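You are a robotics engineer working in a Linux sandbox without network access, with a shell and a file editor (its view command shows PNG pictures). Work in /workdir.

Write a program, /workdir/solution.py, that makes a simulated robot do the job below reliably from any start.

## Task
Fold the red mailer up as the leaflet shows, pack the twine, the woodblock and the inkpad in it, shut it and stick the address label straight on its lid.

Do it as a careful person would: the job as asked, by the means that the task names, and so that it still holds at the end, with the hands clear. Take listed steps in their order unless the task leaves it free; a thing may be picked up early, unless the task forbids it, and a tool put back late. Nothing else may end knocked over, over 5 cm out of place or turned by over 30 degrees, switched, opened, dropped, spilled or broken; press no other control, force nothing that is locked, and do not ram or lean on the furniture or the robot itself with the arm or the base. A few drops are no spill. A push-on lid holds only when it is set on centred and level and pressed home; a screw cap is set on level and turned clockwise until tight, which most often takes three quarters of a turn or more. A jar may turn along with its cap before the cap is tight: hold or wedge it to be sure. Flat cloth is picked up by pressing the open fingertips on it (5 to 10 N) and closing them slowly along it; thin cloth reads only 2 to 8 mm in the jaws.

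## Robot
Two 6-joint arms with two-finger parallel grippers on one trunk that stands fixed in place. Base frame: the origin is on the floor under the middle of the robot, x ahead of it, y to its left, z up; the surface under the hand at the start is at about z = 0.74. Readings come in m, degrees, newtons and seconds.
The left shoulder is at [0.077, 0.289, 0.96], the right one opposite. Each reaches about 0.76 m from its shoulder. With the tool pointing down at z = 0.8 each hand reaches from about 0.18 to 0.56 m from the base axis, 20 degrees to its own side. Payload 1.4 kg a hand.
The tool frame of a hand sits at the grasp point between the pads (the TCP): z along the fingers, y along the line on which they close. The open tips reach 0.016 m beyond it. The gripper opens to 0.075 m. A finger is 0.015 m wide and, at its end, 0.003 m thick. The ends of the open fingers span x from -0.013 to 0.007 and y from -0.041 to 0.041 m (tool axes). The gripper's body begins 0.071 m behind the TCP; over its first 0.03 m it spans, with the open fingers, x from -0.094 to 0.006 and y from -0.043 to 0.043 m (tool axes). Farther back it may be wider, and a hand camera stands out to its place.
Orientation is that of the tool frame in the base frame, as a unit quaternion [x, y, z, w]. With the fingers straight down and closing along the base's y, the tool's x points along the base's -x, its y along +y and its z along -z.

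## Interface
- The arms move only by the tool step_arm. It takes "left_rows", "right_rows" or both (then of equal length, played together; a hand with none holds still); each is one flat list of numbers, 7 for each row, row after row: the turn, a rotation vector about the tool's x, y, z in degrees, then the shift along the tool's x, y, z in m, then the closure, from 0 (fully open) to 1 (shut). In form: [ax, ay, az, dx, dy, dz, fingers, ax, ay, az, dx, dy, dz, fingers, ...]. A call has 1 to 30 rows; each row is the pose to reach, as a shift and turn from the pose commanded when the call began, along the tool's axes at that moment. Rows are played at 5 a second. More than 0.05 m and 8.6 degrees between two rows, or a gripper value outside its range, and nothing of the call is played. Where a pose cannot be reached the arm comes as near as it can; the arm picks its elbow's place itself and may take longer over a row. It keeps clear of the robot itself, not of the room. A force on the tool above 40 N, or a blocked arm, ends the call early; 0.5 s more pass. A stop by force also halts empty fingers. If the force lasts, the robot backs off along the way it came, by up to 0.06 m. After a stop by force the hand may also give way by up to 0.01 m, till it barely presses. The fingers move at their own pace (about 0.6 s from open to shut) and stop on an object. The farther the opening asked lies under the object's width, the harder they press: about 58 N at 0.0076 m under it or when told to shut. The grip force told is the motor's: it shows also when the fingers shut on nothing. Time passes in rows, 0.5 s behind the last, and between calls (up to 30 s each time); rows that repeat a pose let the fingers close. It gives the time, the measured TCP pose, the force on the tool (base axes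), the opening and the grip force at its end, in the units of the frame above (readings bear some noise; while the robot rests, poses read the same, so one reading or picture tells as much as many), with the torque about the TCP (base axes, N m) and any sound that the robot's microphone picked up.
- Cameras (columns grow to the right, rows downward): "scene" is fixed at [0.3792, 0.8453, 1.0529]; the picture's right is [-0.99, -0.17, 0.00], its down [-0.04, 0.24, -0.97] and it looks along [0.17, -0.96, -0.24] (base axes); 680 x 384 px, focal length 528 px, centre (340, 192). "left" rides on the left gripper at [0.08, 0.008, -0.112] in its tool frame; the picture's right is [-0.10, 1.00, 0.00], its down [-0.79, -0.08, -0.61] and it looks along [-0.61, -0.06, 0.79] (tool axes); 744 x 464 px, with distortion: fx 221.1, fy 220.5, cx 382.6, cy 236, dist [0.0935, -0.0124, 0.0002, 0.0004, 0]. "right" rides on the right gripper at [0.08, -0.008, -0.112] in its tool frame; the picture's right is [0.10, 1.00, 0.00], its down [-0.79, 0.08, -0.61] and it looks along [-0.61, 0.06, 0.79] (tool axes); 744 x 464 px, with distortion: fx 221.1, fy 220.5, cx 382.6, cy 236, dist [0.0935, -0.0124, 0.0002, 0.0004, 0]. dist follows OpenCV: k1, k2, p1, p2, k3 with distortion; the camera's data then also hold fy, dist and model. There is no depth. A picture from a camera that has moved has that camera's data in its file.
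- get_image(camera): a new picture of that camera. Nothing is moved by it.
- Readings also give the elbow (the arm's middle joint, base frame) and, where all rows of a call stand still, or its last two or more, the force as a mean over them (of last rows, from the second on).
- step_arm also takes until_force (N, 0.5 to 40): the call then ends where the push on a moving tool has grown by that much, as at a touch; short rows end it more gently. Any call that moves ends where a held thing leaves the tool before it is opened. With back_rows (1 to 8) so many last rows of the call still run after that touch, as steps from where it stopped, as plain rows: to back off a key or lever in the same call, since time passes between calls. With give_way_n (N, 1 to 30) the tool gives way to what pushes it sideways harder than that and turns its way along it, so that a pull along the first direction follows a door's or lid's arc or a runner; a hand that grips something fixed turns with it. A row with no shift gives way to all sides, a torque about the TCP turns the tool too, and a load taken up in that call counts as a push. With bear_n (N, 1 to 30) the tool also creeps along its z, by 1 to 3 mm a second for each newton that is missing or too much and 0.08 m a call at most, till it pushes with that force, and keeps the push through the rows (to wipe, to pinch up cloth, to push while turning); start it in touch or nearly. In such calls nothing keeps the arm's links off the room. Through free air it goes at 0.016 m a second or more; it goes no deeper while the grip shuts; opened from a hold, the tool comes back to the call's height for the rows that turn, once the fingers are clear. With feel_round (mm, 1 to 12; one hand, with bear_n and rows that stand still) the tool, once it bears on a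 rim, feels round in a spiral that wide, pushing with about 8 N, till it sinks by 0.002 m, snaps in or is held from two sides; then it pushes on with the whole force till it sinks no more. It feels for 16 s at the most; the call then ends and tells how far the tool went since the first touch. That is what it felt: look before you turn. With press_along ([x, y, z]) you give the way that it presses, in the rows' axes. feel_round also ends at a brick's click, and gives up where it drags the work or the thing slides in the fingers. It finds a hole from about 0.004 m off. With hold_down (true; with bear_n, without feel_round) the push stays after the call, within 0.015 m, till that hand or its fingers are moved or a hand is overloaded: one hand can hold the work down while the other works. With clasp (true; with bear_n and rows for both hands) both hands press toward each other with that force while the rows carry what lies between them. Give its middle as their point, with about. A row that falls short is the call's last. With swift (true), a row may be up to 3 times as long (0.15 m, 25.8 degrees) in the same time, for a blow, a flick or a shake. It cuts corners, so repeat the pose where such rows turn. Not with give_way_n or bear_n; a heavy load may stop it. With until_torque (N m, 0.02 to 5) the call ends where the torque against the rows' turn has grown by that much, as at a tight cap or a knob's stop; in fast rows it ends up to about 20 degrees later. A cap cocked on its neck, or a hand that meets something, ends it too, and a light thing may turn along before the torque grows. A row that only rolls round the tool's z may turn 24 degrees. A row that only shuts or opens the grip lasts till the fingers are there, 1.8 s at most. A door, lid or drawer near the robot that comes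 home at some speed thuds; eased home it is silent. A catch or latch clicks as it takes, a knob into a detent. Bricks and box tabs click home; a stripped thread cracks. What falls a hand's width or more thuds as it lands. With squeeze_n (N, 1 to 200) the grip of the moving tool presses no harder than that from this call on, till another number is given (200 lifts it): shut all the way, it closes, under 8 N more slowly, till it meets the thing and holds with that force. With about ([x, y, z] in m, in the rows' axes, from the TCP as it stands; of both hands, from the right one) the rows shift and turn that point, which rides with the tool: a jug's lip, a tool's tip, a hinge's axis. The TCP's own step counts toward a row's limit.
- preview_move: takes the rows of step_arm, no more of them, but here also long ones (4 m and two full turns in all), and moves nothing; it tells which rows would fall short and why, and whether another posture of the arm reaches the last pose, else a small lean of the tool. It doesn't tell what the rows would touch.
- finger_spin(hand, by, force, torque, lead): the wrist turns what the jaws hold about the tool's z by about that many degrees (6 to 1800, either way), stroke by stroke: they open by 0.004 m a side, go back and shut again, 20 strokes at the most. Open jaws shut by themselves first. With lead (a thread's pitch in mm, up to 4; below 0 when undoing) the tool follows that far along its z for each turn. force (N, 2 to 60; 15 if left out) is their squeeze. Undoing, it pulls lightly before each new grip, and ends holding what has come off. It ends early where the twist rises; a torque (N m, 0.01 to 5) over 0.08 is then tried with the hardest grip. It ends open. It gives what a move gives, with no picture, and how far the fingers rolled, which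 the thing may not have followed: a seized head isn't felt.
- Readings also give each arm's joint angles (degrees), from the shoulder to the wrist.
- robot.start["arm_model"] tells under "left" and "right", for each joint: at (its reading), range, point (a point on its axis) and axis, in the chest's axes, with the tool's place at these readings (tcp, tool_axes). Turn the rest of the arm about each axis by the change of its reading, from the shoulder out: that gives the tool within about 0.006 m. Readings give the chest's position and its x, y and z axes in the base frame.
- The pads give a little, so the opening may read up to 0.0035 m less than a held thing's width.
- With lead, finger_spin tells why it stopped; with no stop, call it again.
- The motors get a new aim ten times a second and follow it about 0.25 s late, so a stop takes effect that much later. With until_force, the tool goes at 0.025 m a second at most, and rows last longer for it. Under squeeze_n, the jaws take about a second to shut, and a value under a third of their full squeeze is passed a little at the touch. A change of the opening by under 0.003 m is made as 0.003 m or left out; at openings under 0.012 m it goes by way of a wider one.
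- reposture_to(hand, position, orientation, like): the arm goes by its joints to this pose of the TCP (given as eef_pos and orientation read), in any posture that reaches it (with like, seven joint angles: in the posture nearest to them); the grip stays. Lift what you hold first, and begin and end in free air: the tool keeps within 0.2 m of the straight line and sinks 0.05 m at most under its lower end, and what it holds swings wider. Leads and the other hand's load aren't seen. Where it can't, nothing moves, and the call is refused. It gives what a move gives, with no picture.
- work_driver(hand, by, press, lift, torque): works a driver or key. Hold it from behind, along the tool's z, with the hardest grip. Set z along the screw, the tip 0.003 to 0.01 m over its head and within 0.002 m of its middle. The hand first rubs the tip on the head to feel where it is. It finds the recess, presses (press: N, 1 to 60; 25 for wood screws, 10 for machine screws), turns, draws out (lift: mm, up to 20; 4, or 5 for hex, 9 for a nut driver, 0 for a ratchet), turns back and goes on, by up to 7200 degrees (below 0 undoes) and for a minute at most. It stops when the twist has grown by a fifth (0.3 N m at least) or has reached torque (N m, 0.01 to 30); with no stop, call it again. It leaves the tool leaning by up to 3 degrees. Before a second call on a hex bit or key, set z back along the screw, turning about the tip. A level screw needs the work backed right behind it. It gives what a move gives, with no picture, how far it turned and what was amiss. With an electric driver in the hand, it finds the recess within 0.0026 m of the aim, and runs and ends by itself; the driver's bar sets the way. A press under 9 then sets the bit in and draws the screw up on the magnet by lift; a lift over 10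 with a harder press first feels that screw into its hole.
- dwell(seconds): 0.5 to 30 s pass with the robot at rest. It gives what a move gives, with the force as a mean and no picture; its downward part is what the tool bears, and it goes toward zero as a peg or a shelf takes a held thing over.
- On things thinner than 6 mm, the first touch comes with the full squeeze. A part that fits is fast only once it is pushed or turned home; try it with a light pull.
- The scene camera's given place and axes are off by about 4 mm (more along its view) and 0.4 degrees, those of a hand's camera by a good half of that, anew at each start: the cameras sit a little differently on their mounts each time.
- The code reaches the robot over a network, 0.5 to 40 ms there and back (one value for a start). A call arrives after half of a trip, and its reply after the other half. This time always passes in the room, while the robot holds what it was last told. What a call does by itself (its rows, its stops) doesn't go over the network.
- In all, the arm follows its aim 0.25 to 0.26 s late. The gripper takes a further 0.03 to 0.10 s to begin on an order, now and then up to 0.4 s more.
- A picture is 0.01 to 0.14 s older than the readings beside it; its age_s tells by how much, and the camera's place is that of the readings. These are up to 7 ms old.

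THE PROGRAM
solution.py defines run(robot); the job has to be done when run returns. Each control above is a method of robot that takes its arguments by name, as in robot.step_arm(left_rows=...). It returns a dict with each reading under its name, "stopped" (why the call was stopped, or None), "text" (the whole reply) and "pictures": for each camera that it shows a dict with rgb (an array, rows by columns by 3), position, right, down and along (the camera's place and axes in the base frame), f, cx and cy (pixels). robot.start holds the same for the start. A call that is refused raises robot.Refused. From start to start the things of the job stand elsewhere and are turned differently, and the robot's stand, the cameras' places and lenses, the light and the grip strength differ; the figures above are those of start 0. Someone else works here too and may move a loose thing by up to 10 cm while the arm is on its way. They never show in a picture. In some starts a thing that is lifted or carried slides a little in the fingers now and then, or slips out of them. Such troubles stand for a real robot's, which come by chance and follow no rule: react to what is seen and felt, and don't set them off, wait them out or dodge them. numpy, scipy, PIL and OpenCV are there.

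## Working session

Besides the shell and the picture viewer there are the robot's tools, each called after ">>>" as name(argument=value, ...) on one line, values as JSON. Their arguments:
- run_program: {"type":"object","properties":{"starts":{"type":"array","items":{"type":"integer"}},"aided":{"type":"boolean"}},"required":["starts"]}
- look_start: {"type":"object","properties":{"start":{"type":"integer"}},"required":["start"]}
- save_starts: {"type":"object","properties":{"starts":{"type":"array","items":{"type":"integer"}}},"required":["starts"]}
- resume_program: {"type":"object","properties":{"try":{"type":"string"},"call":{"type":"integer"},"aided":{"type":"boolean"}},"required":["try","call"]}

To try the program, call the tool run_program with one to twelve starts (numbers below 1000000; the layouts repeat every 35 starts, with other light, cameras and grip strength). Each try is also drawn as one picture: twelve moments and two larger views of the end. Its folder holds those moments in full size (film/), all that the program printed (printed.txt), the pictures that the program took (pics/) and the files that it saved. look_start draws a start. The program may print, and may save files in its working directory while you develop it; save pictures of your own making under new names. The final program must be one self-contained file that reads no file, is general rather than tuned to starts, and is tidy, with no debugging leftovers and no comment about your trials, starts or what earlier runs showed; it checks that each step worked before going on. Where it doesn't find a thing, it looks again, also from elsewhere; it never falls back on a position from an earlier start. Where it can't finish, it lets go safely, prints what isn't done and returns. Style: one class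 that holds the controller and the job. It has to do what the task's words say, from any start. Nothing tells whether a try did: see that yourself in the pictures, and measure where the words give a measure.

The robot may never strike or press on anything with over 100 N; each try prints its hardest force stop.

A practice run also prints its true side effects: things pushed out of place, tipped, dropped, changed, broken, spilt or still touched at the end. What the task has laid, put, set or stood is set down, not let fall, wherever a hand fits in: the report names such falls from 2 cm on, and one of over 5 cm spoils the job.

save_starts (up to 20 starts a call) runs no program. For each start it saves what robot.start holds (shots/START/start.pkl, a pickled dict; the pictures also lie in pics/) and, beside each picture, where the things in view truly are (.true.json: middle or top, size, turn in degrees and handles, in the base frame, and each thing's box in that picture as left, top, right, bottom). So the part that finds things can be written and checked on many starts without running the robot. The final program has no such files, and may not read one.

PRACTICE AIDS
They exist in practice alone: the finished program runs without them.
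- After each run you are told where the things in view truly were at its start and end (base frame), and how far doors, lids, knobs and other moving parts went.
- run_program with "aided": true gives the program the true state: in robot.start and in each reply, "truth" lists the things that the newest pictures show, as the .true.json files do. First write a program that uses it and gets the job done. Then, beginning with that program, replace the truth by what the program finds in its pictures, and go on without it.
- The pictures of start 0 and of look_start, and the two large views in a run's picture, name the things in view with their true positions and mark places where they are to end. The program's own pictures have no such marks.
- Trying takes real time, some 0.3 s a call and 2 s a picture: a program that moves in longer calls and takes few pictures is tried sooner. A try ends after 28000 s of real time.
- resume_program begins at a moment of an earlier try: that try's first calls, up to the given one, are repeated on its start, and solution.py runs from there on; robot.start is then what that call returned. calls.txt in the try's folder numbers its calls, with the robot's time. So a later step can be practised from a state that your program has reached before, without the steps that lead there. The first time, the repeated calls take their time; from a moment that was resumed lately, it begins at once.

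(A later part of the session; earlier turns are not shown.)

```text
truly, at the start (base frame, m): red mailer middle [0.405, 0.137, 0.741], turned -126.0 degrees; twine middle [0.354, 0.357, 0.749], turned -175.0 degrees; red mailer inside top [0.409, 0.135, 0.743], turned -126.0 degrees; woodblock middle [0.438, 0.339, 0.749], turned 27.0 degrees; inkpad middle [0.654, 0.29, 0.749], turned 146.0 degrees; address label middle [0.334, -0.224, 0.815], turned -119.0 degrees; red mailer right inner wall middle [0.298, -0.009, 0.741], turned to 0.0 degrees (shut 90.0, open 0.0); red mailer right wall top middle [0.317, 0.016, 0.741], turned to 0.0 degrees (shut 90.0, open 0.0); red mailer right outer wall middle [0.336, 0.042, 0.741], turned to -0.0 degrees (shut 90.0, open 0.0); red mailer right front ear middle [0.273, 0.098, 0.741], turned to -0.0 degrees (shut 90.0, open 0.0); red mailer right back ear middle [0.408, -0.001, 0.741], turned to 0.0 degrees (shut 90.0, open 0.0); red mailer left front ear middle [0.402, 0.275, 0.741], turned to -0.0 degrees (shut 90.0, open 0.0); red mailer left inner wall middle [0.513, 0.284, 0.741], turned to 0.0 degrees (shut 90.0, open 0.0); red mailer left wall top middle [0.494, 0.258, 0.741], turned to 0.0 degrees (shut 90.0, open 0.0); red mailer front wall middle [0.337, 0.187, 0.741], turned to 0.0 degrees (shut 90.0, open 0.0); red mailer right lid wing middle [0.485, -0.043, 0.741], turned to 0.0 degrees (shut 90.0, open 0.0)
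truly, at the end (base frame, m): address label middle [0.436, -0.023, 0.799], turned -97.0 degrees; label feeder middle [0.372, -0.245, 0.777], turned -119.0 degrees; red mailer right wall top middle [0.426, -0.087, 0.8], turned to 81.3 degrees (shut 90.0, open 0.0); red mailer left wall top middle [0.448, 0.082, 0.8], turned to 85.5 degrees (shut 90.0, open 0.0); red mailer right outer wall middle [0.426, -0.09, 0.771], turned to 89.6 degrees (shut 90.0, open 0.0); red mailer right inner wall middle [0.427, -0.083, 0.772], turned to 97.9 degrees (shut 90.0, open 0.0); red mailer right lid wing middle [0.428, -0.074, 0.776], turned to 102.1 degrees (shut 90.0, open 0.0); red mailer left outer wall middle [0.449, 0.085, 0.771], turned to 89.5 degrees (shut 90.0, open 0.0); red mailer left inner wall middle [0.448, 0.078, 0.772], turned to 93.8 degrees (shut 90.0, open 0.0); red mailer left lid wing middle [0.447, 0.069, 0.776], turned to 103.3 degrees (shut 90.0, open 0.0); folded red t-shirt middle [0.445, -0.595, 0.771], turned -89.0 degrees; red mailer front wall middle [0.381, 0.005, 0.77], turned to 89.4 degrees (shut 90.0, open 0.0); red mailer tuck flap middle [0.384, 0.005, 0.769], turned to 88.0 degrees (shut 90.0, open 0.0); folded red t-shirt middle [0.455, -0.59, 0.75], turned -91.0 degrees; red mailer lid middle [0.438, -0.002, 0.797], turned to 91.5 degrees (shut 90.0, open 0.0); red mailer back wall middle [0.493, -0.01, 0.771], turned to 90.9 degrees (shut 90.0, open 0.0)
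truly, parts that move: red mailer right inner wall turns from 90 (shut) to 0 (open) degrees: 0 at the start, 0 to 107.5 on the way, 97.9 at the end; red mailer right wall top turns from 90 (shut) to 0 (open) degrees: 0 at the start, 0 to 99.3 on the way, 81.3 at the end; red mailer right outer wall turns from 90 (shut) to 0 (open) degrees: -0 at the start, -0 to 90.4 on the way, 89.6 at the end; red mailer right front ear turns from 90 (shut) to 0 (open) degrees: -0 at the start, -45.4 to 158.4 on the way, 89.5 at the end; red mailer right back ear turns from 90 (shut) to 0 (open) degrees: 0 at the start, -49.8 to 163.1 on the way, 89.5 at the end; red mailer left front ear turns from 90 (shut) to 0 (open) degrees: -0 at the start, -18.9 to 165.9 on the way, 89.5 at the end; red mailer left inner wall turns from 90 (shut) to 0 (open) degrees: 0 at the start, 0 to 104.1 on the way, 93.8 at the end; red mailer left wall top turns from 90 (shut) to 0 (open) degrees: 0 at the start, -0.1 to 99.1 on the way, 85.5 at the end

start 517: the program ran to its end; ended at 844 s after 519 calls; force stops 0; side effects: none; picture: runs/107_start517/film.png
truly, at the start (base frame, m): red mailer middle [0.377, 0.084, 0.741], turned -177.0 degrees; twine middle [0.582, 0.359, 0.749], turned -31.0 degrees; red mailer inside top [0.377, 0.08, 0.743], turned -177.0 degrees; woodblock middle [0.512, 0.267, 0.749], turned 25.0 degrees; inkpad middle [0.385, 0.372, 0.749], turned 90.0 degrees; address label middle [0.349, -0.31, 0.815], turned -83.0 degrees; red mailer right lid wing middle [0.288, -0.091, 0.741], turned to 0.0 degrees (shut 90.0, open 0.0); red mailer right back ear middle [0.272, -0.006, 0.741], turned to 0.0 degrees (shut 90.0, open 0.0); red mailer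 lid middle [0.386, -0.085, 0.741], turned to -0.0 degrees (shut 90.0, open 0.0); red mailer back wall middle [0.382, -0.002, 0.741], turned to -0.0 degrees (shut 90.0, open 0.0); red mailer right outer wall middle [0.26, 0.078, 0.741], turned to -0.0 degrees (shut 90.0, open 0.0); red mailer right wall top middle [0.227, 0.076, 0.741], turned to -0.0 degrees (shut 90.0, open 0.0); red mailer right inner wall middle [0.196, 0.075, 0.741], turned to -0.0 degrees (shut 90.0, open 0.0); red mailer tuck flap middle [0.39, -0.165, 0.741], turned to -0.0 degrees (shut 90.0, open 0.0); red mailer left lid wing middle [0.484, -0.081, 0.741], turned to 0.0 degrees (shut 90.0, open 0.0); red mailer right front ear middle [0.263, 0.162, 0.741], turned to -0.0 degrees (shut 90.0, open 0.0)
truly, at the end (base frame, m): red mailer middle [0.439, -0.032, 0.741], turned -87.0 degrees; address label middle [0.439, -0.052, 0.799], turned -88.0 degrees; label feeder middle [0.392, -0.305, 0.777], turned -83.0 degrees; red mailer right wall top middle [0.444, -0.117, 0.799], turned to 92.5 degrees (shut 90.0, open 0.0); red mailer right outer wall middle [0.444, -0.12, 0.771], turned to 89.5 degrees (shut 90.0, open 0.0); red mailer right inner wall middle [0.444, -0.113, 0.771], turned to 86.8 degrees (shut 90.0, open 0.0); folded red t-shirt middle [0.395, -0.545, 0.771], turned -89.0 degrees; folded red t-shirt middle [0.405, -0.541, 0.75], turned -91.0 degrees; red mailer left wall top middle [0.435, 0.053, 0.799], turned to 92.7 degrees (shut 90.0, open 0.0); red mailer left outer wall middle [0.434, 0.056, 0.771], turned to 89.5 degrees (shut 90.0, open 0.0); red mailer left inner wall middle [0.435, 0.049, 0.771], turned to 86.5 degrees (shut 90.0, open 0.0); red mailer left lid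 wing middle [0.436, 0.04, 0.776], turned to 103.2 degrees (shut 90.0, open 0.0); red mailer front wall middle [0.383, -0.035, 0.77], turned to 89.4 degrees (shut 90.0, open 0.0); red mailer tuck flap middle [0.386, -0.035, 0.769], turned to 88.0 degrees (shut 90.0, open 0.0); red mailer lid middle [0.44, -0.032, 0.797], turned to 91.5 degrees (shut 90.0, open 0.0); red mailer back wall middle [0.495, -0.029, 0.771], turned to 90.9 degrees (shut 90.0, open 0.0)
truly, parts that move: red mailer right lid wing turns from 90 (shut) to 0 (open) degrees: 0 at the start, -2.7 to 172 on the way, 102.1 at the end; red mailer right back ear turns from 90 (shut) to 0 (open) degrees: 0 at the start, -68.2 to 168 on the way, 89.5 at the end; red mailer lid turns from 90 (shut) to 0 (open) degrees: -0 at the start, -42.4 to 91.5 on the way, 91.5 at the end; red mailer back wall turns from 90 (shut) to 0 (open) degrees: -0 at the start, -0.1 to 159.6 on the way, 90.9 at the end; red mailer right outer wall turns from 90 (shut) to 0 (open) degrees: -0 at the start, -0 to 90.5 on the way, 89.5 at the end; red mailer right wall top turns from 90 (shut) to 0 (open) degrees: -0 at the start, -0.1 to 99.4 on the way, 92.5 at the end; red mailer right inner wall turns from 90 (shut) to 0 (open) degrees: -0 at the start, -0 to 110.2 on the way, 86.8 at the end; red mailer tuck flap turns from 90 (shut) to 0 (open) degrees: -0 at the start, -21.6 to 116 on the way, 88 at the end

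start 519: the program ran to its end; ended at 775 s after 474 calls; force stops 0; side effects: none; picture: runs/107_start519/film.png
truly, at the start (base frame, m): red mailer middle [0.411, 0.034, 0.741], turned -65.0 degrees; twine middle [0.315, 0.319, 0.749], turned -155.0 degrees; red mailer inside top [0.414, 0.036, 0.743], turned -65.0 degrees; woodblock middle [0.558, 0.348, 0.749], turned -114.0 degrees; inkpad middle [0.402, 0.289, 0.749], turned -105.0 degrees; address label middle [0.397, -0.34, 0.815], turned -68.0 degrees; label feeder middle [0.437, -0.324, 0.777], turned -68.0 degrees; red mailer left inner wall middle [0.334, 0.199, 0.741], turned to 0.0 degrees (shut 90.0, open 0.0); red mailer left wall top middle [0.347, 0.17, 0.741], turned to 0.0 degrees (shut 90.0, open 0.0); red mailer left outer wall middle [0.361, 0.141, 0.741], turned to -0.0 degrees (shut 90.0, open 0.0); red mailer left front ear middle [0.288, 0.098, 0.741], turned to -0.0 degrees (shut 90.0, open 0.0); red mailer left back ear middle [0.441, 0.169, 0.741], turned to 0.0 degrees (shut 90.0, open 0.0); folded red t-shirt middle [0.445, -0.595, 0.771], turned -89.0 degrees; folded red t-shirt middle [0.455, -0.591, 0.75], turned -91.0 degrees; red mailer left lid wing middle [0.524, 0.195, 0.741], turned to 0.0 degrees (shut 90.0, open 0.0); red mailer front wall middle [0.333, -0.002, 0.741], turned to 0.0 degrees (shut 90.0, open 0.0)
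truly, at the end (base frame, m): red mailer middle [0.437, 0.0, 0.741], turned -55.0 degrees; address label middle [0.444, -0.016, 0.799], turned -56.0 degrees; label feeder middle [0.437, -0.324, 0.777], turned -68.0 degrees; red mailer left wall top middle [0.389, 0.07, 0.799], turned to 92.0 degrees (shut 90.0, open 0.0); red mailer left outer wall middle [0.387, 0.073, 0.771], turned to 89.5 degrees (shut 90.0, open 0.0); red mailer left inner wall middle [0.391, 0.067, 0.771], turned to 87.3 degrees (shut 90.0, open 0.0); red mailer left lid wing middle [0.396, 0.06, 0.776], turned to 103.2 degrees (shut 90.0, open 0.0); red mailer right wall top middle [0.486, -0.07, 0.799], turned to 91.8 degrees (shut 90.0, open 0.0); red mailer front wall middle [0.39, -0.032, 0.77], turned to 89.4 degrees (shut 90.0, open 0.0); red mailer right outer wall middle [0.488, -0.073, 0.771], turned to 89.5 degrees (shut 90.0, open 0.0); red mailer tuck flap middle [0.393, -0.031, 0.769], turned to 88.0 degrees (shut 90.0, open 0.0); red mailer right inner wall middle [0.484, -0.067, 0.771], turned to 87.5 degrees (shut 90.0, open 0.0); red mailer right lid wing middle [0.479, -0.059, 0.776], turned to 102.0 degrees (shut 90.0, open 0.0); folded red t-shirt middle [0.445, -0.595, 0.771], turned -89.0 degrees; red mailer lid middle [0.438, 0.0, 0.797], turned to 91.5 degrees (shut 90.0, open 0.0); folded red t-shirt middle [0.455, -0.591, 0.75], turned -91.0 degrees
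truly, parts that move: red mailer left inner wall turns from 90 (shut) to 0 (open) degrees: 0 at the start, 0 to 103.7 on the way, 87.3 at the end; red mailer left wall top turns from 90 (shut) to 0 (open) degrees: 0 at the start, 0 to 99.1 on the way, 92 at the end; red mailer left outer wall turns from 90 (shut) to 0 (open) degrees: -0 at the start, -0 to 90.5 on the way, 89.5 at the end; red mailer left front ear turns from 90 (shut) to 0 (open) degrees: -0 at the start, -24.6 to 165.5 on the way, 89.5 at the end; red mailer left back ear turns from 90 (shut) to 0 (open) degrees: 0 at the start, -60.8 to 172 on the way, 89.5 at the end; red mailer left lid wing turns from 90 (shut) to 0 (open) degrees: 0 at the start, 0 to 172 on the way, 103.2 at the end; red mailer front wall turns from 90 (shut) to 0 (open) degrees: 0 at the start, 0 to 156 on the way, 89.4 at the end; red mailer back wall turns from 90 (shut) to 0 (open) degrees: -0 at the start, -0.1 to 157.4 on the way, 90.9 at the end

start 523: the program ran to its end; ended at 697 s after 422 calls; force stops 0; side effects: none; picture: runs/107_start523/film.png
truly, at the start (base frame, m): red mailer middle [0.284, -0.236, 0.741], turned -103.0 degrees; twine middle [0.422, 0.032, 0.749], turned 81.0 degrees; red mailer inside top [0.288, -0.237, 0.743], turned -103.0 degrees; woodblock middle [0.305, 0.047, 0.749], turned 85.0 degrees; inkpad middle [0.477, -0.094, 0.749], turned -172.0 degrees; address label middle [0.079, -0.589, 0.815], turned -140.0 degrees; red mailer left inner wall middle [0.325, -0.059, 0.741], turned to 0.0 degrees (shut 90.0, open 0.0); red mailer left wall top middle [0.318, -0.09, 0.741], turned to 0.0 degrees (shut 90.0, open 0.0); red mailer left front ear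 middle [0.227, -0.11, 0.741], turned to -0.0 degrees (shut 90.0, open 0.0); red mailer left outer wall middle [0.311, -0.122, 0.741], turned to -0.0 degrees (shut 90.0, open 0.0); red mailer right back ear middle [0.342, -0.362, 0.741], turned to 0.0 degrees (shut 90.0, open 0.0); red mailer right wall top middle [0.25, -0.382, 0.741], turned to 0.0 degrees (shut 90.0, open 0.0); red mailer right inner wall middle [0.243, -0.413, 0.741], turned to 0.0 degrees (shut 90.0, open 0.0); red mailer right outer wall middle [0.258, -0.351, 0.741], turned to -0.0 degrees (shut 90.0, open 0.0); red mailer right lid wing middle [0.428, -0.37, 0.741], turned to 0.0 degrees (shut 90.0, open 0.0); leaflet middle [0.526, -0.509, 0.873], turned -137.0 degrees
truly, at the end (base frame, m): red mailer middle [0.53, -0.216, 0.797], turned -76.0 degrees; twine middle [0.533, -0.093, 0.749], turned 102.0 degrees; red mailer inside top [0.532, -0.216, 0.793], turned -76.0 degrees; woodblock middle [0.265, -0.577, 0.749], turned -90.0 degrees; inkpad middle [0.271, -0.667, 0.749], turned 119.0 degrees; address label middle [0.079, -0.589, 0.815], turned -140.0 degrees; leaflet middle [0.536, -0.528, 0.873], turned -137.0 degrees; label feeder middle [0.106, -0.622, 0.777], turned -140.0 degrees; red mailer front wall middle [0.549, -0.212, 0.857], turned to 90.5 degrees (shut 90.0, open 0.0); red mailer right outer wall middle [0.58, -0.295, 0.802], turned to 89.5 degrees (shut 90.0, open 0.0); red mailer right inner wall middle [0.579, -0.288, 0.802], turned to 95.2 degrees (shut 90.0, open 0.0); red mailer right wall top middle [0.607, -0.285, 0.807], turned to 84.1 degrees (shut 90.0, open 0.0); red mailer left front ear middle [0.531, -0.128, 0.832], turned to 89.5 degrees (shut 90.0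, open 0.0); red mailer left inner wall middle [0.539, -0.13, 0.802], turned to 93.6 degrees (shut 90.0, open 0.0); red mailer back wall middle [0.567, -0.207, 0.746], turned to 89.6 degrees (shut 90.0, open 0.0); red mailer left outer wall middle [0.537, -0.123, 0.802], turned to 89.5 degrees (shut 90.0, open 0.0)
truly, parts that move: red mailer left inner wall turns from 90 (shut) to 0 (open) degrees: 0 at the start, 0 to 111.5 on the way, 93.6 at the end; red mailer left wall top turns from 90 (shut) to 0 (open) degrees: 0 at the start, 0 to 99.1 on the way, 85.7 at the end; red mailer left front ear turns from 90 (shut) to 0 (open) degrees: -0 at the start, -23.5 to 164.1 on the way, 89.5 at the end; red mailer left outer wall turns from 90 (shut) to 0 (open) degrees: -0 at the start, -0 to 90.5 on the way, 89.5 at the end; red mailer right back ear turns from 90 (shut) to 0 (open) degrees: 0 at the start, -43 to 172 on the way, 89.5 at the end; red mailer right wall top turns from 90 (shut) to 0 (open) degrees: 0 at the start, -0.1 to 98.9 on the way, 84.1 at the end; red mailer right inner wall turns from 90 (shut) to 0 (open) degrees: 0 at the start, 0 to 111.4 on the way, 95.2 at the end; red mailer right outer wall turns from 90 (shut) to 0 (open) degrees: -0 at the start, -2 to 90.5 on the way, 89.5 at the end
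Stopped, as the left arm cannot reach that far. Not done: pack the twine, pack the woodblock, pack the inkpad, fold the wings, shut the lid, stick the label on.
```

```bash
cd /workdir && ls runs | tail -30 && wc -l src/*.py && for s in 496 498 523; do echo == $s; cat runs/107_start$s/printed.txt; ls runs/107_start$s; done
```

```text
103_start447
103_start450
103_start451
103_start453
104_start427
105_start427
106_start457
106_start459
106_start462
106_start465
106_start466
106_start471
106_start473
106_start475
106_start477
106_start481
106_start483
106_start489
107_start490
107_start491
107_start496
107_start498
107_start499
107_start503
107_start504
107_start509
107_start514
107_start517
107_start519
107_start523
   185 src/00_head.py
   144 src/01_model.py
    31 src/02_state.py
   188 src/03_things.py
    45 src/04_table.py
    52 src/05_plan.py
   415 src/10_core.py
   106 src/20_survey.py
   180 src/25_goods.py
   145 src/27_site.py
   384 src/30_fold.py
   323 src/50_shut.py
    40 src/70_work.py
    92 src/80_dev.py
     3 src/90_main.py
  2333 total
== 496
Stopped, as the tabs of the right wall would not click home. Not done: fold the right side, fold the left side, pack the twine, pack the woodblock, pack the inkpad, fold the wings, shut the lid, stick the label on.
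calls.txt
film
film.png
pics
printed.txt
solution.py
== 498
Stopped, as the inkpad could not be moved. Not done: pack the inkpad, fold the wings, shut the lid, stick the label on.
calls.txt
film
film.png
pics
printed.txt
solution.py
== 523
Stopped, as the left arm cannot reach that far. Not done: pack the twine, pack the woodblock, pack the inkpad, fold the wings, shut the lid, stick the label on.
calls.txt
film
film.png
pics
printed.txt
solution.py
```

```bash
cd /workdir && cat src/10_core.py
```

```text
class Job:
    """The controller of both arms, its estimate of them and of the mailer, and the steps of the job."""

    def __init__(self, robot):
        self.robot = robot
        self.now = robot.start
        self.cmd = {hand: self.read(hand) for hand in HANDS}
        self.gap = dict.fromkeys(HANDS, OPEN)
        self.mirror = 1
        self.things, self.sites = {}, {}
        self.porter = {**dict.fromkeys(GOODS, LEFT), "label": RIGHT}
        self.seated, self.clicks = False, 0
        self.map = dict.fromkeys(("edge", "low", "tall"), np.ones(MAP.shape[:2]))
        self.balance = {}
        self.x = np.r_[ARM_USUAL, ARM_USUAL, np.zeros(12 + len(CREASES))]
        self.cov = np.diag(np.r_[ARM_SPREAD, ARM_SPREAD, [0.4] * 3, [4, 4, 8], [0.1] * (6 + len(CREASES))] ** 2)

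    # ------------------------------------------------------------------ moving

    def take(self, reply):
        """Keep a reply's readings, and count the clicks of tabs that go home."""
        self.now = reply
        self.clicks += reply["text"].count("click")

    def read(self, hand):
        return pose(self.now[f"{hand}_eef_pos"], Rotation.from_quat(self.now[f"{hand}_orientation"]).as_matrix())

    def real(self, hand, reading):
        """The fingertips' real pose for a tool pose as the motors have it."""
        return true_tool(hand, self.x[PART[hand]], arm_angles(hand, reading)[0]) @ pose(TIP)

    def as_read(self, hand, tip):
        """The tool pose that the motors must have for the fingertips to be at a real pose."""
        reading = tip @ pose(-TIP)
        for _ in range(3):
            q = arm_angles(hand, reading)[0]
            reading = tip @ pose(-TIP) @ inv(true_tool(hand, self.x[PART[hand]], q)) @ arm_chain(hand, q)[2]
        return reading

    def tip(self, hand):
        return self.real(hand, self.read(hand))

    def aim(self, hand):
        return self.real(hand, self.cmd[hand])

    def pushing(self, hand, tip, force, point=None):
        """Where to aim the fingertips so that the soft joints leave them at a pose, pushing with a force."""
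        q = arm_angles(hand, self.as_read(hand, tip))[0]
        points, axes, _ = arm_chain(hand, q)
        torques = (axes * np.cross((tip[:3, 3] if point is None else point) - points, force)).sum(1)
        return self.real(hand, arm_chain(hand, q + torques / STIFFNESS)[2])

    def ahead(self, hand, tip):
        """Where to aim the fingertips so that they get to a pose if they trail their aim as they do now."""
        lag = self.aim(hand)[:3, 3] - self.tip(hand)[:3, 3]
        return pose(lag * min(1.0, 0.022 / (norm(lag) + 1e-9))) @ tip

    def margin(self, hand, tip):
        return arm_angles(hand, self.as_read(hand, tip))[1]

    def legs(self, hand, stations, speed):
        """For stations (fingertip poses, or pairs of pose and gap), the motor pose, the gap and the rows needed."""
        legs, last, gap = [], self.cmd[hand], self.gap[hand]
        for station in stations:
            tip, gap = station if isinstance(station, tuple) else (station, gap)
            goal = last if tip is None else within_reach(hand, self.as_read(hand, tip))
            step, last = inv(last) @ goal, goal
            legs.append((goal, gap, int(max(norm(step[:3, 3]) * 5 / speed, norm(turn_of(step)) / 8.3)) + 1))
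        return legs

    def rows_to(self, hand, legs):
        rows = [(self.cmd[hand], self.gap[hand])]
        for goal, new_gap, count in legs:
            last, gap = rows[-1]
            rows += [(blend(last, goal, t), gap + t * (new_gap - gap)) for t in np.arange(1, count + 1) / count]
        return rows[1:]

    def play(self, paths, speed=0.24, carrying=False, in_step=False):
        """Move hands through their stations together. Returns whether all of it was played."""
        legs = {hand: self.legs(hand, stations, speed) for hand, stations in paths.items()}
        if in_step:
            legs = {hand: [(*own[:2], max(own[2], other[2])) for own, other in zip(legs[hand], legs[OTHER[hand]])]
                    for hand in HANDS}
        rows = {hand: self.rows_to(hand, own) for hand, own in legs.items()}
        length = max(map(len, rows.values()))
        rows = {hand: own + own[-1:] * (length - len(own)) for hand, own in rows.items()}
        for first in range(0, length, 30):
            flat, begin = {}, dict(self.cmd)
            for hand, own in rows.items():
                steps = [(inv(begin[hand]) @ T, gap) for T, gap in own[first:first + 30]]
                flat[f"{hand}_rows"] = [float(v) for D, gap in steps
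                                        for v in (*turn_of(D), *D[:3, 3], np.clip(1 - gap / OPEN, 0, 1))]
                self.cmd[hand], self.gap[hand] = own[first:first + 30][-1]
            self.take(self.robot.step_arm(**flat))
            if self.now["stopped"] or "out of reach" in self.now["text"]:
                row = re.search(r"row (\d+)(.*left the tool|: the arm can't|: joint)", self.now["text"])
                self.reset_aims()
                played = first + int(row[1]) - ("tool" in row[2]) if row else length
                if carrying or played >= length:
                    return False
                # Card that gives way between the fingers, or a row that falls short, is no reason to stop.
                rest = {hand: rows[hand][played:] if hand in rows else [(begin[hand], self.gap[hand])]
                        for hand in HANDS}
                return self.play({hand: [(self.real(hand, T), gap) for T, gap in rest[hand]] for hand in HANDS})
        return True

    def reset_aims(self):
        """After a stop, aim each arm at where it has come to rest, so that its aim is known again."""
        for hand in HANDS:
            self.cmd[hand] = self.read(hand)
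            point, turn, like = (list(self.now[f"{hand}_{key}"]) for key in ("eef_pos", "orientation", "joint angles"))
            with suppress(self.robot.Refused):
                self.take(self.robot.reposture_to(hand=hand, position=point, orientation=turn, like=like))

    def move(self, hand, *stations, **options):
        return self.play({hand: stations}, **options)

    def fingers(self, hand, gap):
        self.move(hand, (None, gap), None, None)

    def wait(self, seconds):
        self.take(self.robot.dwell(seconds=seconds))

    def settle(self, hand, tip):
        """Make up for what the joints fall short of a pose in free air."""
        for _ in range(3):
            miss = inv(self.tip(hand)) @ tip
            near = norm(miss[:3, 3]) < 0.0025 and norm(turn_of(miss)) < 1.5
            if near or not self.move(hand, self.aim(hand) @ blend(np.eye(4), miss, 0.8)):
                break

    def room_gaps(self, balls):
        """For each fixed obstacle, its distance from each ball."""
        gaps = {"trunk": block_gap(balls, *TRUNK),
                "tall": map_value(self.map["tall"], balls) - balls[..., 3] + 0.3 * (balls[..., 2] - TABLE)}
        if "label" in self.things:
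            gaps["feeder"] = block_gap(balls, *feeder_block(self.things["label"]))
        return gaps

    def gaps(self, hand, balls):
        """For each obstacle, its distance from each of an arm's balls."""
        other = OTHER[hand]
        gaps = self.room_gaps(balls)
        gaps.update({name: block_gap(balls, placed(self.things[name]), [*THINGS[name][3][0][0].max(0), 0.018])
                     for name in GOODS if name in self.things})
        gaps.update({name: panel_gap(balls, name, T) for name, T in panel_frames(self.box(), self.angles()).items()})
        gaps["arm"] = ball_gap(balls, arm_balls(other, self.tip(other), self.gap[other]))
        gaps["table"] = balls[..., 2] - balls[..., 3] - TABLE
        return gaps

    def clearance(self, hand, tips, gap, but=(), load=(-0.03, 0.0)):
        """For each pose, the arm's least distance from an obstacle. load: how far ahead a held ball is, its radius."""
        balls = np.array([[*arm_balls(hand, tip, gap), [*apply(tip, [0, 0, load[0]]), load[1]]] for tip in tips])
        return np.min([gaps for name, gaps in self.gaps(hand, balls).items() if name not in but], axis=0).min(1)

    def ease(self, hand, tips, gap, but=()):
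        """How much room each of some poses leaves, to obstacles and (2 mm for a degree) to the joints' limits."""
        return np.minimum(self.clearance(hand, tips, gap, but), [0.002 * self.margin(hand, tip) for tip in tips])

    def route(self, hand, goal, gap, berth=0.025, **options):
        """Fingertip poses along a short way to a goal that gives all that is known a berth, narrower if need be.

        Ways grow from both ends through random postures, the nearest first, until two of them meet."""
        def tips_at(*postures):
            return np.array([true_tool(hand, self.x[PART[hand]], q) @ pose(TIP) for q in postures])

        def trace(a, b):
            return tips_at(*np.linspace(a, b, int(np.abs((b - a) * JOINT_LEVER).sum() / 2) + 2)[1:])

        def length(*knots):
            return norm(np.diff(knots, axis=0) * JOINT_LEVER, axis=1).sum()

        def free(tips):
            needed = np.min([np.minimum(c + 6 * berth * norm(tips[:, :3, 3] - T[:3, 3], axis=1), berth)
                             for c, T in zip(at_ends, ends)], axis=0)
            return (self.clearance(hand, tips, gap, **options) > needed - 0.003).all()

        def cut_short(knots):
            far = next(i for i in reversed(range(len(knots))) if i < 2 or free(trace(knots[0], knots[i])))
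            return [*trace(knots[0], knots[far]), *cut_short(knots[far:])] if far else []

        first, last = (arm_angles(hand, within_reach(hand, self.as_read(hand, T)))[0] for T in (self.aim(hand), goal))
        ends = tips_at(first, last)
        at_ends = self.clearance(hand, ends, gap, **options)
        rng, trees = np.random.default_rng(0), ([[first]], [[last]])
        vias = [first + share * (last - first) + spread * rng.normal([0, -20, 0, 0, 0, 0], 25)
                for share, spread in zip(rng.uniform(-0.2, 1.2, 700).clip(0, 1), np.linspace(0.03, 1, 700))]
        vias = np.clip(vias, Q_LOW + [9, 9, 30, 9, 9, 9], Q_HIGH - 9)
        for via in [last, *sorted(vias, key=lambda via: length(first, via, last))]:
            if free(tips_at(via)):
                for tree in trees:
                    way = min(tree, key=lambda way: length(way[-1], via) + 0.3 * length(*way))
                    if free(trace(way[-1], via)):
                        tree.append([*way, via])
                there, back = (tree[-1] for tree in trees)
                if there[-1] is back[-1]:
                    return [*cut_short(there + back[-2::-1])[1:-1:2], goal]
        if berth < 0.02:
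            raise Trouble(f"there is no free way for the {hand} hand")
        return self.route(hand, goal, gap, berth - 0.015, **options)

    def go(self, hand, goal, gap=0.0):
        """Travel through free air; if held up, give everything a wider berth."""
        for berth in (0.025, 0.055, 0.04, 0.025):
            if self.move(hand, *[(tip, gap) for tip in self.route(hand, goal, max(gap, self.gap[hand]), berth)]):
                return
            self.note('go failed', berth)  # dev
        raise Trouble(f"the {hand} hand is held up on its way")

    def park(self, *hands):
        """Take hands out of the way, to where their cameras overlook the table, or later the box."""
        for hand in hands:
            side = SIDE[hand]
            out = np.clip(side * self.box()[1, 3] - 0.05, 0, 0.09)
            x, y, lean = (0.33, 0.3, 45) if self.seated else (0.29, 0.34, 15)
            self.go(hand, pose([x - out / 2, side * (y + out), 0.94], hand_axes(-55 * side, lean)))

    def let_go(self, hand, gap, back=0.05):
        """Stop pushing, open the fingers and draw them straight back."""
        self.move(hand, (self.tip(hand), gap), None, self.tip(hand) @ pose([0, 0, -back]), speed=0.12)

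    def lift(self, *hands, height=0.025):
        self.play({hand: [raised(self.tip(hand), height)] for hand in hands})

    def press(self, hand, tip, force=18.0):
        """Set the shut fingertips on the card and bear down on it."""
        self.go(hand, raised(tip, 0.012))
        self.settle(hand, raised(tip, 0.012))
        self.move(hand, raised(tip, -0.002), None, self.pushing(hand, tip, -force * UP), speed=0.05)

    # ------------------------------------------------------------------ seeing

    def view(self, camera, picture=None):
        """A picture with its colours balanced on the table's wood, and the camera's estimated pose."""
        picture = picture or self.robot.get_image(camera=camera)["pictures"][camera]
        if camera not in self.balance:
            view = make_view(picture, 1)
            rgb = sample(view["rgb"], project(view, ground_grid((0.48, -0.05), 0.25, 0.01, TABLE)))
            ratio = WOOD / np.median(np.r_[rgb[is_wood(rgb) & (rgb[..., 0] < 250)], [WOOD]], axis=0)
            self.balance[camera] = ratio / ratio[0]
        view = make_view(picture, self.balance[camera])
        view.update(camera=camera, given=view["pose"], slack=np.full(6, 0.01), robot=robot_mask(view["rgb"]))
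        if camera in HANDS:
            view["q"] = arm_angles(camera, self.read(camera))[0]
            view["lag"] = arm_angles(camera, self.cmd[camera])[0] - view["q"]
            view["slack"] = SLACK + 0.1 * np.abs(view["lag"])
        view["pose"] = self.camera_pose(view, self.x)
        view["straight"] = straighten(view)
        return view

    @staticmethod
    def camera_pose(view, x):
        e = x[PART[view["camera"]]]
        if view["camera"] == "scene":
            return view["given"] @ pose(e[3:] / 1000, turned(e[:3]))
        mount = camera_mount(view["camera"]) @ pose(e[9:12] / 1000, turned(e[6:9]))
        return true_tool(view["camera"], e, view["q"] - FLEX * view["lag"]) @ mount

    def box(self, x=None):
        """The mailer's frame: the middle of its base, halfway through the card."""
        e = (self.x if x is None else x)[PART["box"]]
        return pose(e[3:] / 1000, turned([e[0], e[1], 0]) @ rot("z", e[2]))

    def angles(self, x=None):
        return dict(zip(CREASES, (self.x if x is None else x)[56:]))

    def forget(self, index, spread, value=None):
        self.cov[index, :] = self.cov[:, index] = 0
        self.cov[index, index] = spread ** 2
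        if value is not None:
            self.x[index] = value

    def expect(self, crease, angle, spread):
        self.forget(CREASE_AT[crease], spread, angle)

    def box_moved(self, mm, degrees, place=None):
        """Widen the doubt about where the mailer lies, around a new place (x, y, yaw) if one is given."""
        if place is not None:
            self.x[PART["box"]] = 0, 0, place[2], 1000 * place[0], 1000 * place[1], 1000 * (TABLE + CARD / 2)
        for index, spread in zip(range(50, 56), (0.05, 0.05, degrees, mm, mm, 0.1)):
            self.forget(index, spread)

    def find_edges(self, view, frames, reach):
        """Match the model's outline with the picture. Gives samples, their room points, found pixels, normals."""
        eye = view["pose"][:3, 3]
        T = np.array([frames[name] for name in EDGE_PANEL])
        middle = np.einsum("nij,nj->ni", T[:, :3, :3], EDGE_POINT) + T[:, :3, 3]
        out, face = np.einsum("nij,nj->ni", T[:, :3, :3], EDGE_NORMAL), T[:, :3, 2]
        along = np.cross(face, out)
        aside = unit(np.cross(along, middle - eye))
        aside *= np.sign((aside * out).sum(1))[:, None]
        facing = np.sign(((eye - middle) * face).sum(1))
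        points = middle + face * CARD / 2 * np.where(EDGE_CUT, facing, np.sign((aside * face).sum(1)))[:, None]
        pixel = norm(points - eye, axis=1) / view["focal"][0]
        beside = points + aside * pixel[:, None] * np.array([-1.5, 1.5, 3.5])[:, None, None]
        hits, depths = first_hit(frames, eye, beside)
        cut_shows = EDGE_CUT & (-facing * (aside * face).sum(1) * CARD > pixel) & (depths[1] > 0.97)
        inner_faces = np.array([apply(inv(frame), eye)[2] > 0 for frame in frames.values()] + [False])
        deeper = (facing < 0) & inner_faces[hits[2]]
        clear = (hits[0] == EDGE_INDEX) & ((hits[1:] < 0).all(0) | cut_shows | deeper | EDGE_CUT & (hits == 0).all(0))
        at = project(view, points)
        tangent = unit(project(view, points + 0.001 * along) - at)
        normal = np.c_[tangent[:, 1], -tangent[:, 0]]
        normal *= np.sign(((project(view, points + 0.001 * aside) - at) * normal).sum(1))[:, None]
        steps = np.arange(-reach - 2, reach + 2.01, 0.5)
        across = at[:, None] + steps[:, None] * normal[:, None]
        strip = sample(view["rgb"], across)
        level = strip[..., 0] - np.where(deeper, 2.4, 1.25)[:, None] * strip[..., 1]
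        ends = is_card(strip)[:, :-8] & (level[:, 7:-1] < 0.62 * level[:, :-8]) & (strip[:, 8:, 0] > 0)
        before, fall, after = (level[:, k:k - 8] - level[:, k + 2:k - 6] for k in (2, 3, 4))
        peaks = ends & (fall > 5) & (fall >= before) & (fall > after) & (sample(view["robot"], across)[:, 8:] == 0)
        best = np.arange(len(at)), (peaks * fall / (1 + (steps[4:-4] / reach) ** 2)).argmax(1)
        good = clear & peaks[best]
        shift = steps[best[1] + 4] + 0.25 * (after - before)[best] / np.maximum((2 * fall - before - after)[best], 1e-6)
        return np.flatnonzero(good), points[good], (at + shift[:, None] * normal)[good], normal[good]

    def edge_equations(self, view, x, reach):
        """Misses of the model's outline in a picture (pixels), and how they change with the estimate."""
        view["pose"] = camera = self.camera_pose(view, x)
        frames = panel_frames(self.box(x), self.angles(x))
        found, points, pixels, normals = self.find_edges(view, frames, reach)
        at = project(view, points)
        slope = np.stack([((project(view, points + 1e-4 * d) - at) * normals).sum(1) / 1e-4 for d in np.eye(3)], 1)
        J = np.zeros((len(found), len(x)))
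        part = PART[view["camera"]]
        for k in range(part.start, part.stop):
            nudged = self.camera_pose(view, x + 0.01 * (np.arange(len(x)) == k))
            J[:, k] = ((apply(camera @ inv(nudged), points) - points) * slope).sum(1) / 0.01
        J[:, 50:53] = np.radians(np.cross(points - frames["base"][:3, 3], slope))
        J[:, 53:56] = slope / 1000
        for name in CREASES:
            _, hinge, axis, _ = PANELS[name]
            carried = np.isin(EDGE_PANEL[found], [n for n in CREASES if name in lineage(n)])
            swing = np.cross(frames[name][:3, :3] @ axis, points - apply(frames[name], hinge))
            J[:, CREASE_AT[name]] = carried * np.radians((swing * slope).sum(1))
        trust = np.where(EDGE_CUT[found], 1.0, 0.5)
        return np.nan_to_num(((pixels - at) * normals).sum(1) * trust), np.nan_to_num(J * trust[:, None])

    def fit(self, views, reach=12):
        """Update the estimate with pictures of the mailer. Returns how many edge points agree with it.

        Each picture has six more unknowns of its own, for how the arm's joints give at that moment."""
        size, parts = len(self.x), [PART[view["camera"]].start + np.arange(6) for view in views]
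        prior = np.linalg.inv(block_diag(self.cov, *(np.diag(view["slack"] ** 2) for view in views)))
        known = np.r_[self.x, np.zeros(6 * len(views))]
        mixes = np.array([np.eye(size, len(known))] * len(views))
        for i, part in enumerate(parts):
            mixes[i, part, size + 6 * i + np.arange(6)] = 1
        x = known.copy()
        for span in [r for r in (32, 32, 20, 12, 12, 7, 4, 3, 3) if r <= reach]:
            equations = [self.edge_equations(view, mix @ x, span) for view, mix in zip(views, mixes)]
            misses = np.concatenate([miss for miss, _ in equations])
            J = np.concatenate([slopes @ mix for (_, slopes), mix in zip(equations, mixes)])
            weights = 1 / (max(0.6, span / 5) ** 2 + misses ** 2) / 4
            information = prior + J.T @ (weights[:, None] * J)
            x += np.linalg.solve(information, J.T @ (weights * misses) + prior @ (known - x))
        self.x, self.cov = x[:size], np.linalg.inv(information)[:size, :size]
        self.fitted = x[size:], misses  # dev
        for view, mix in zip(views, mixes):
            view["pose"] = self.camera_pose(view, mix @ x)
        return int((np.abs(misses) < 1).sum())

    def likeness(self, views, x):
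        frames = panel_frames(self.box(x), self.angles(x))
        return sum(overlap(view, frames) for view in views)

    def climb(self, views, x, ranges, rounds):
        """Search some entries of an estimate (index: lowest and highest value) for the silhouette that fits best."""
        rng, index = np.random.default_rng(0), list(ranges)
        low, high = np.reshape(list(ranges.values()), (-1, 2)).T
        best = self.likeness(views, x)
        for size in np.geomspace(0.5, 0.015, rounds * len(index)):
            trial = x.copy()
            step = size * (high - low) * rng.normal(size=len(index)) * rng.random(len(index)) ** 2
            trial[index] = np.clip(x[index] + step, low, high)
            score = self.likeness(views, trial)
            if score > best + 3:
                x, best = trial, score
        return x, best

    def look(self, *cameras, scan=()):
        """Take pictures and update the estimate: first by the silhouette, which finds a mailer that was moved and
        the creases to scan (name, lowest and highest angle), then by the edges."""
        views = [self.view(camera) for camera in cameras or HANDS]
        steady = [view for view in views if view["slack"].max() < 0.45] or views
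        creases = {CREASE_AT[crease]: limits for crease, *limits in scan}
        x, best = self.climb(steady, self.x, creases, 60)
        shifts = {index: (x[index] - far, x[index] + far) for index, far in ((52, 35), (53, 110), (54, 110))}
        moved, score = self.climb(steady, x, {**creases, **shifts}, 150)
        self.gain = score - best  # dev
        if 10 < np.abs(moved - x)[52:55] @ [3, 1, 1] < (score - best - 100) / 12:
            x = moved
            self.box_moved(4, 2, place_of(self.box(x)))
        for crease in set(CREASES) - set(self.flat_panels()):
            self.cov[CREASE_AT[crease], CREASE_AT[crease]] += 1 if abs(self.angles()[crease]) < 5 else 9
        for crease, _, _ in scan:
            self.expect(crease, x[CREASE_AT[crease]], 4)
        self.fit(views)
        return views

    def at(self, point, heading=0.0, lean=0.0, tilt=0.0, frame=None):
        """A fingertip pose from mailer coordinates in mm, mirrored left to right if the work is."""
        if self.mirror < 0:
            heading, tilt = 180 - heading, -tilt
        frame = self.box() if frame is None else frame
        return frame @ pose(np.multiply(point, [self.mirror, 1, 1]) / 1000, hand_axes(heading, lean, tilt))

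    def lid(self, angle=None):
        """The lid's frame, now or at an angle: the middle of its crease, z along the lid, y out of its outer face."""
        angles = self.angles() if angle is None else {"back": 90, "lid": angle}
        return panel_frames(self.box(), angles)["lid"] @ pose([0, 0.114, 0], rot("x", -90))

    def way(self, vector):
        """A direction or force from mailer axes, mirrored likewise."""
        return self.box()[:3, :3] @ np.multiply(vector, [self.mirror, 1, 1])
```

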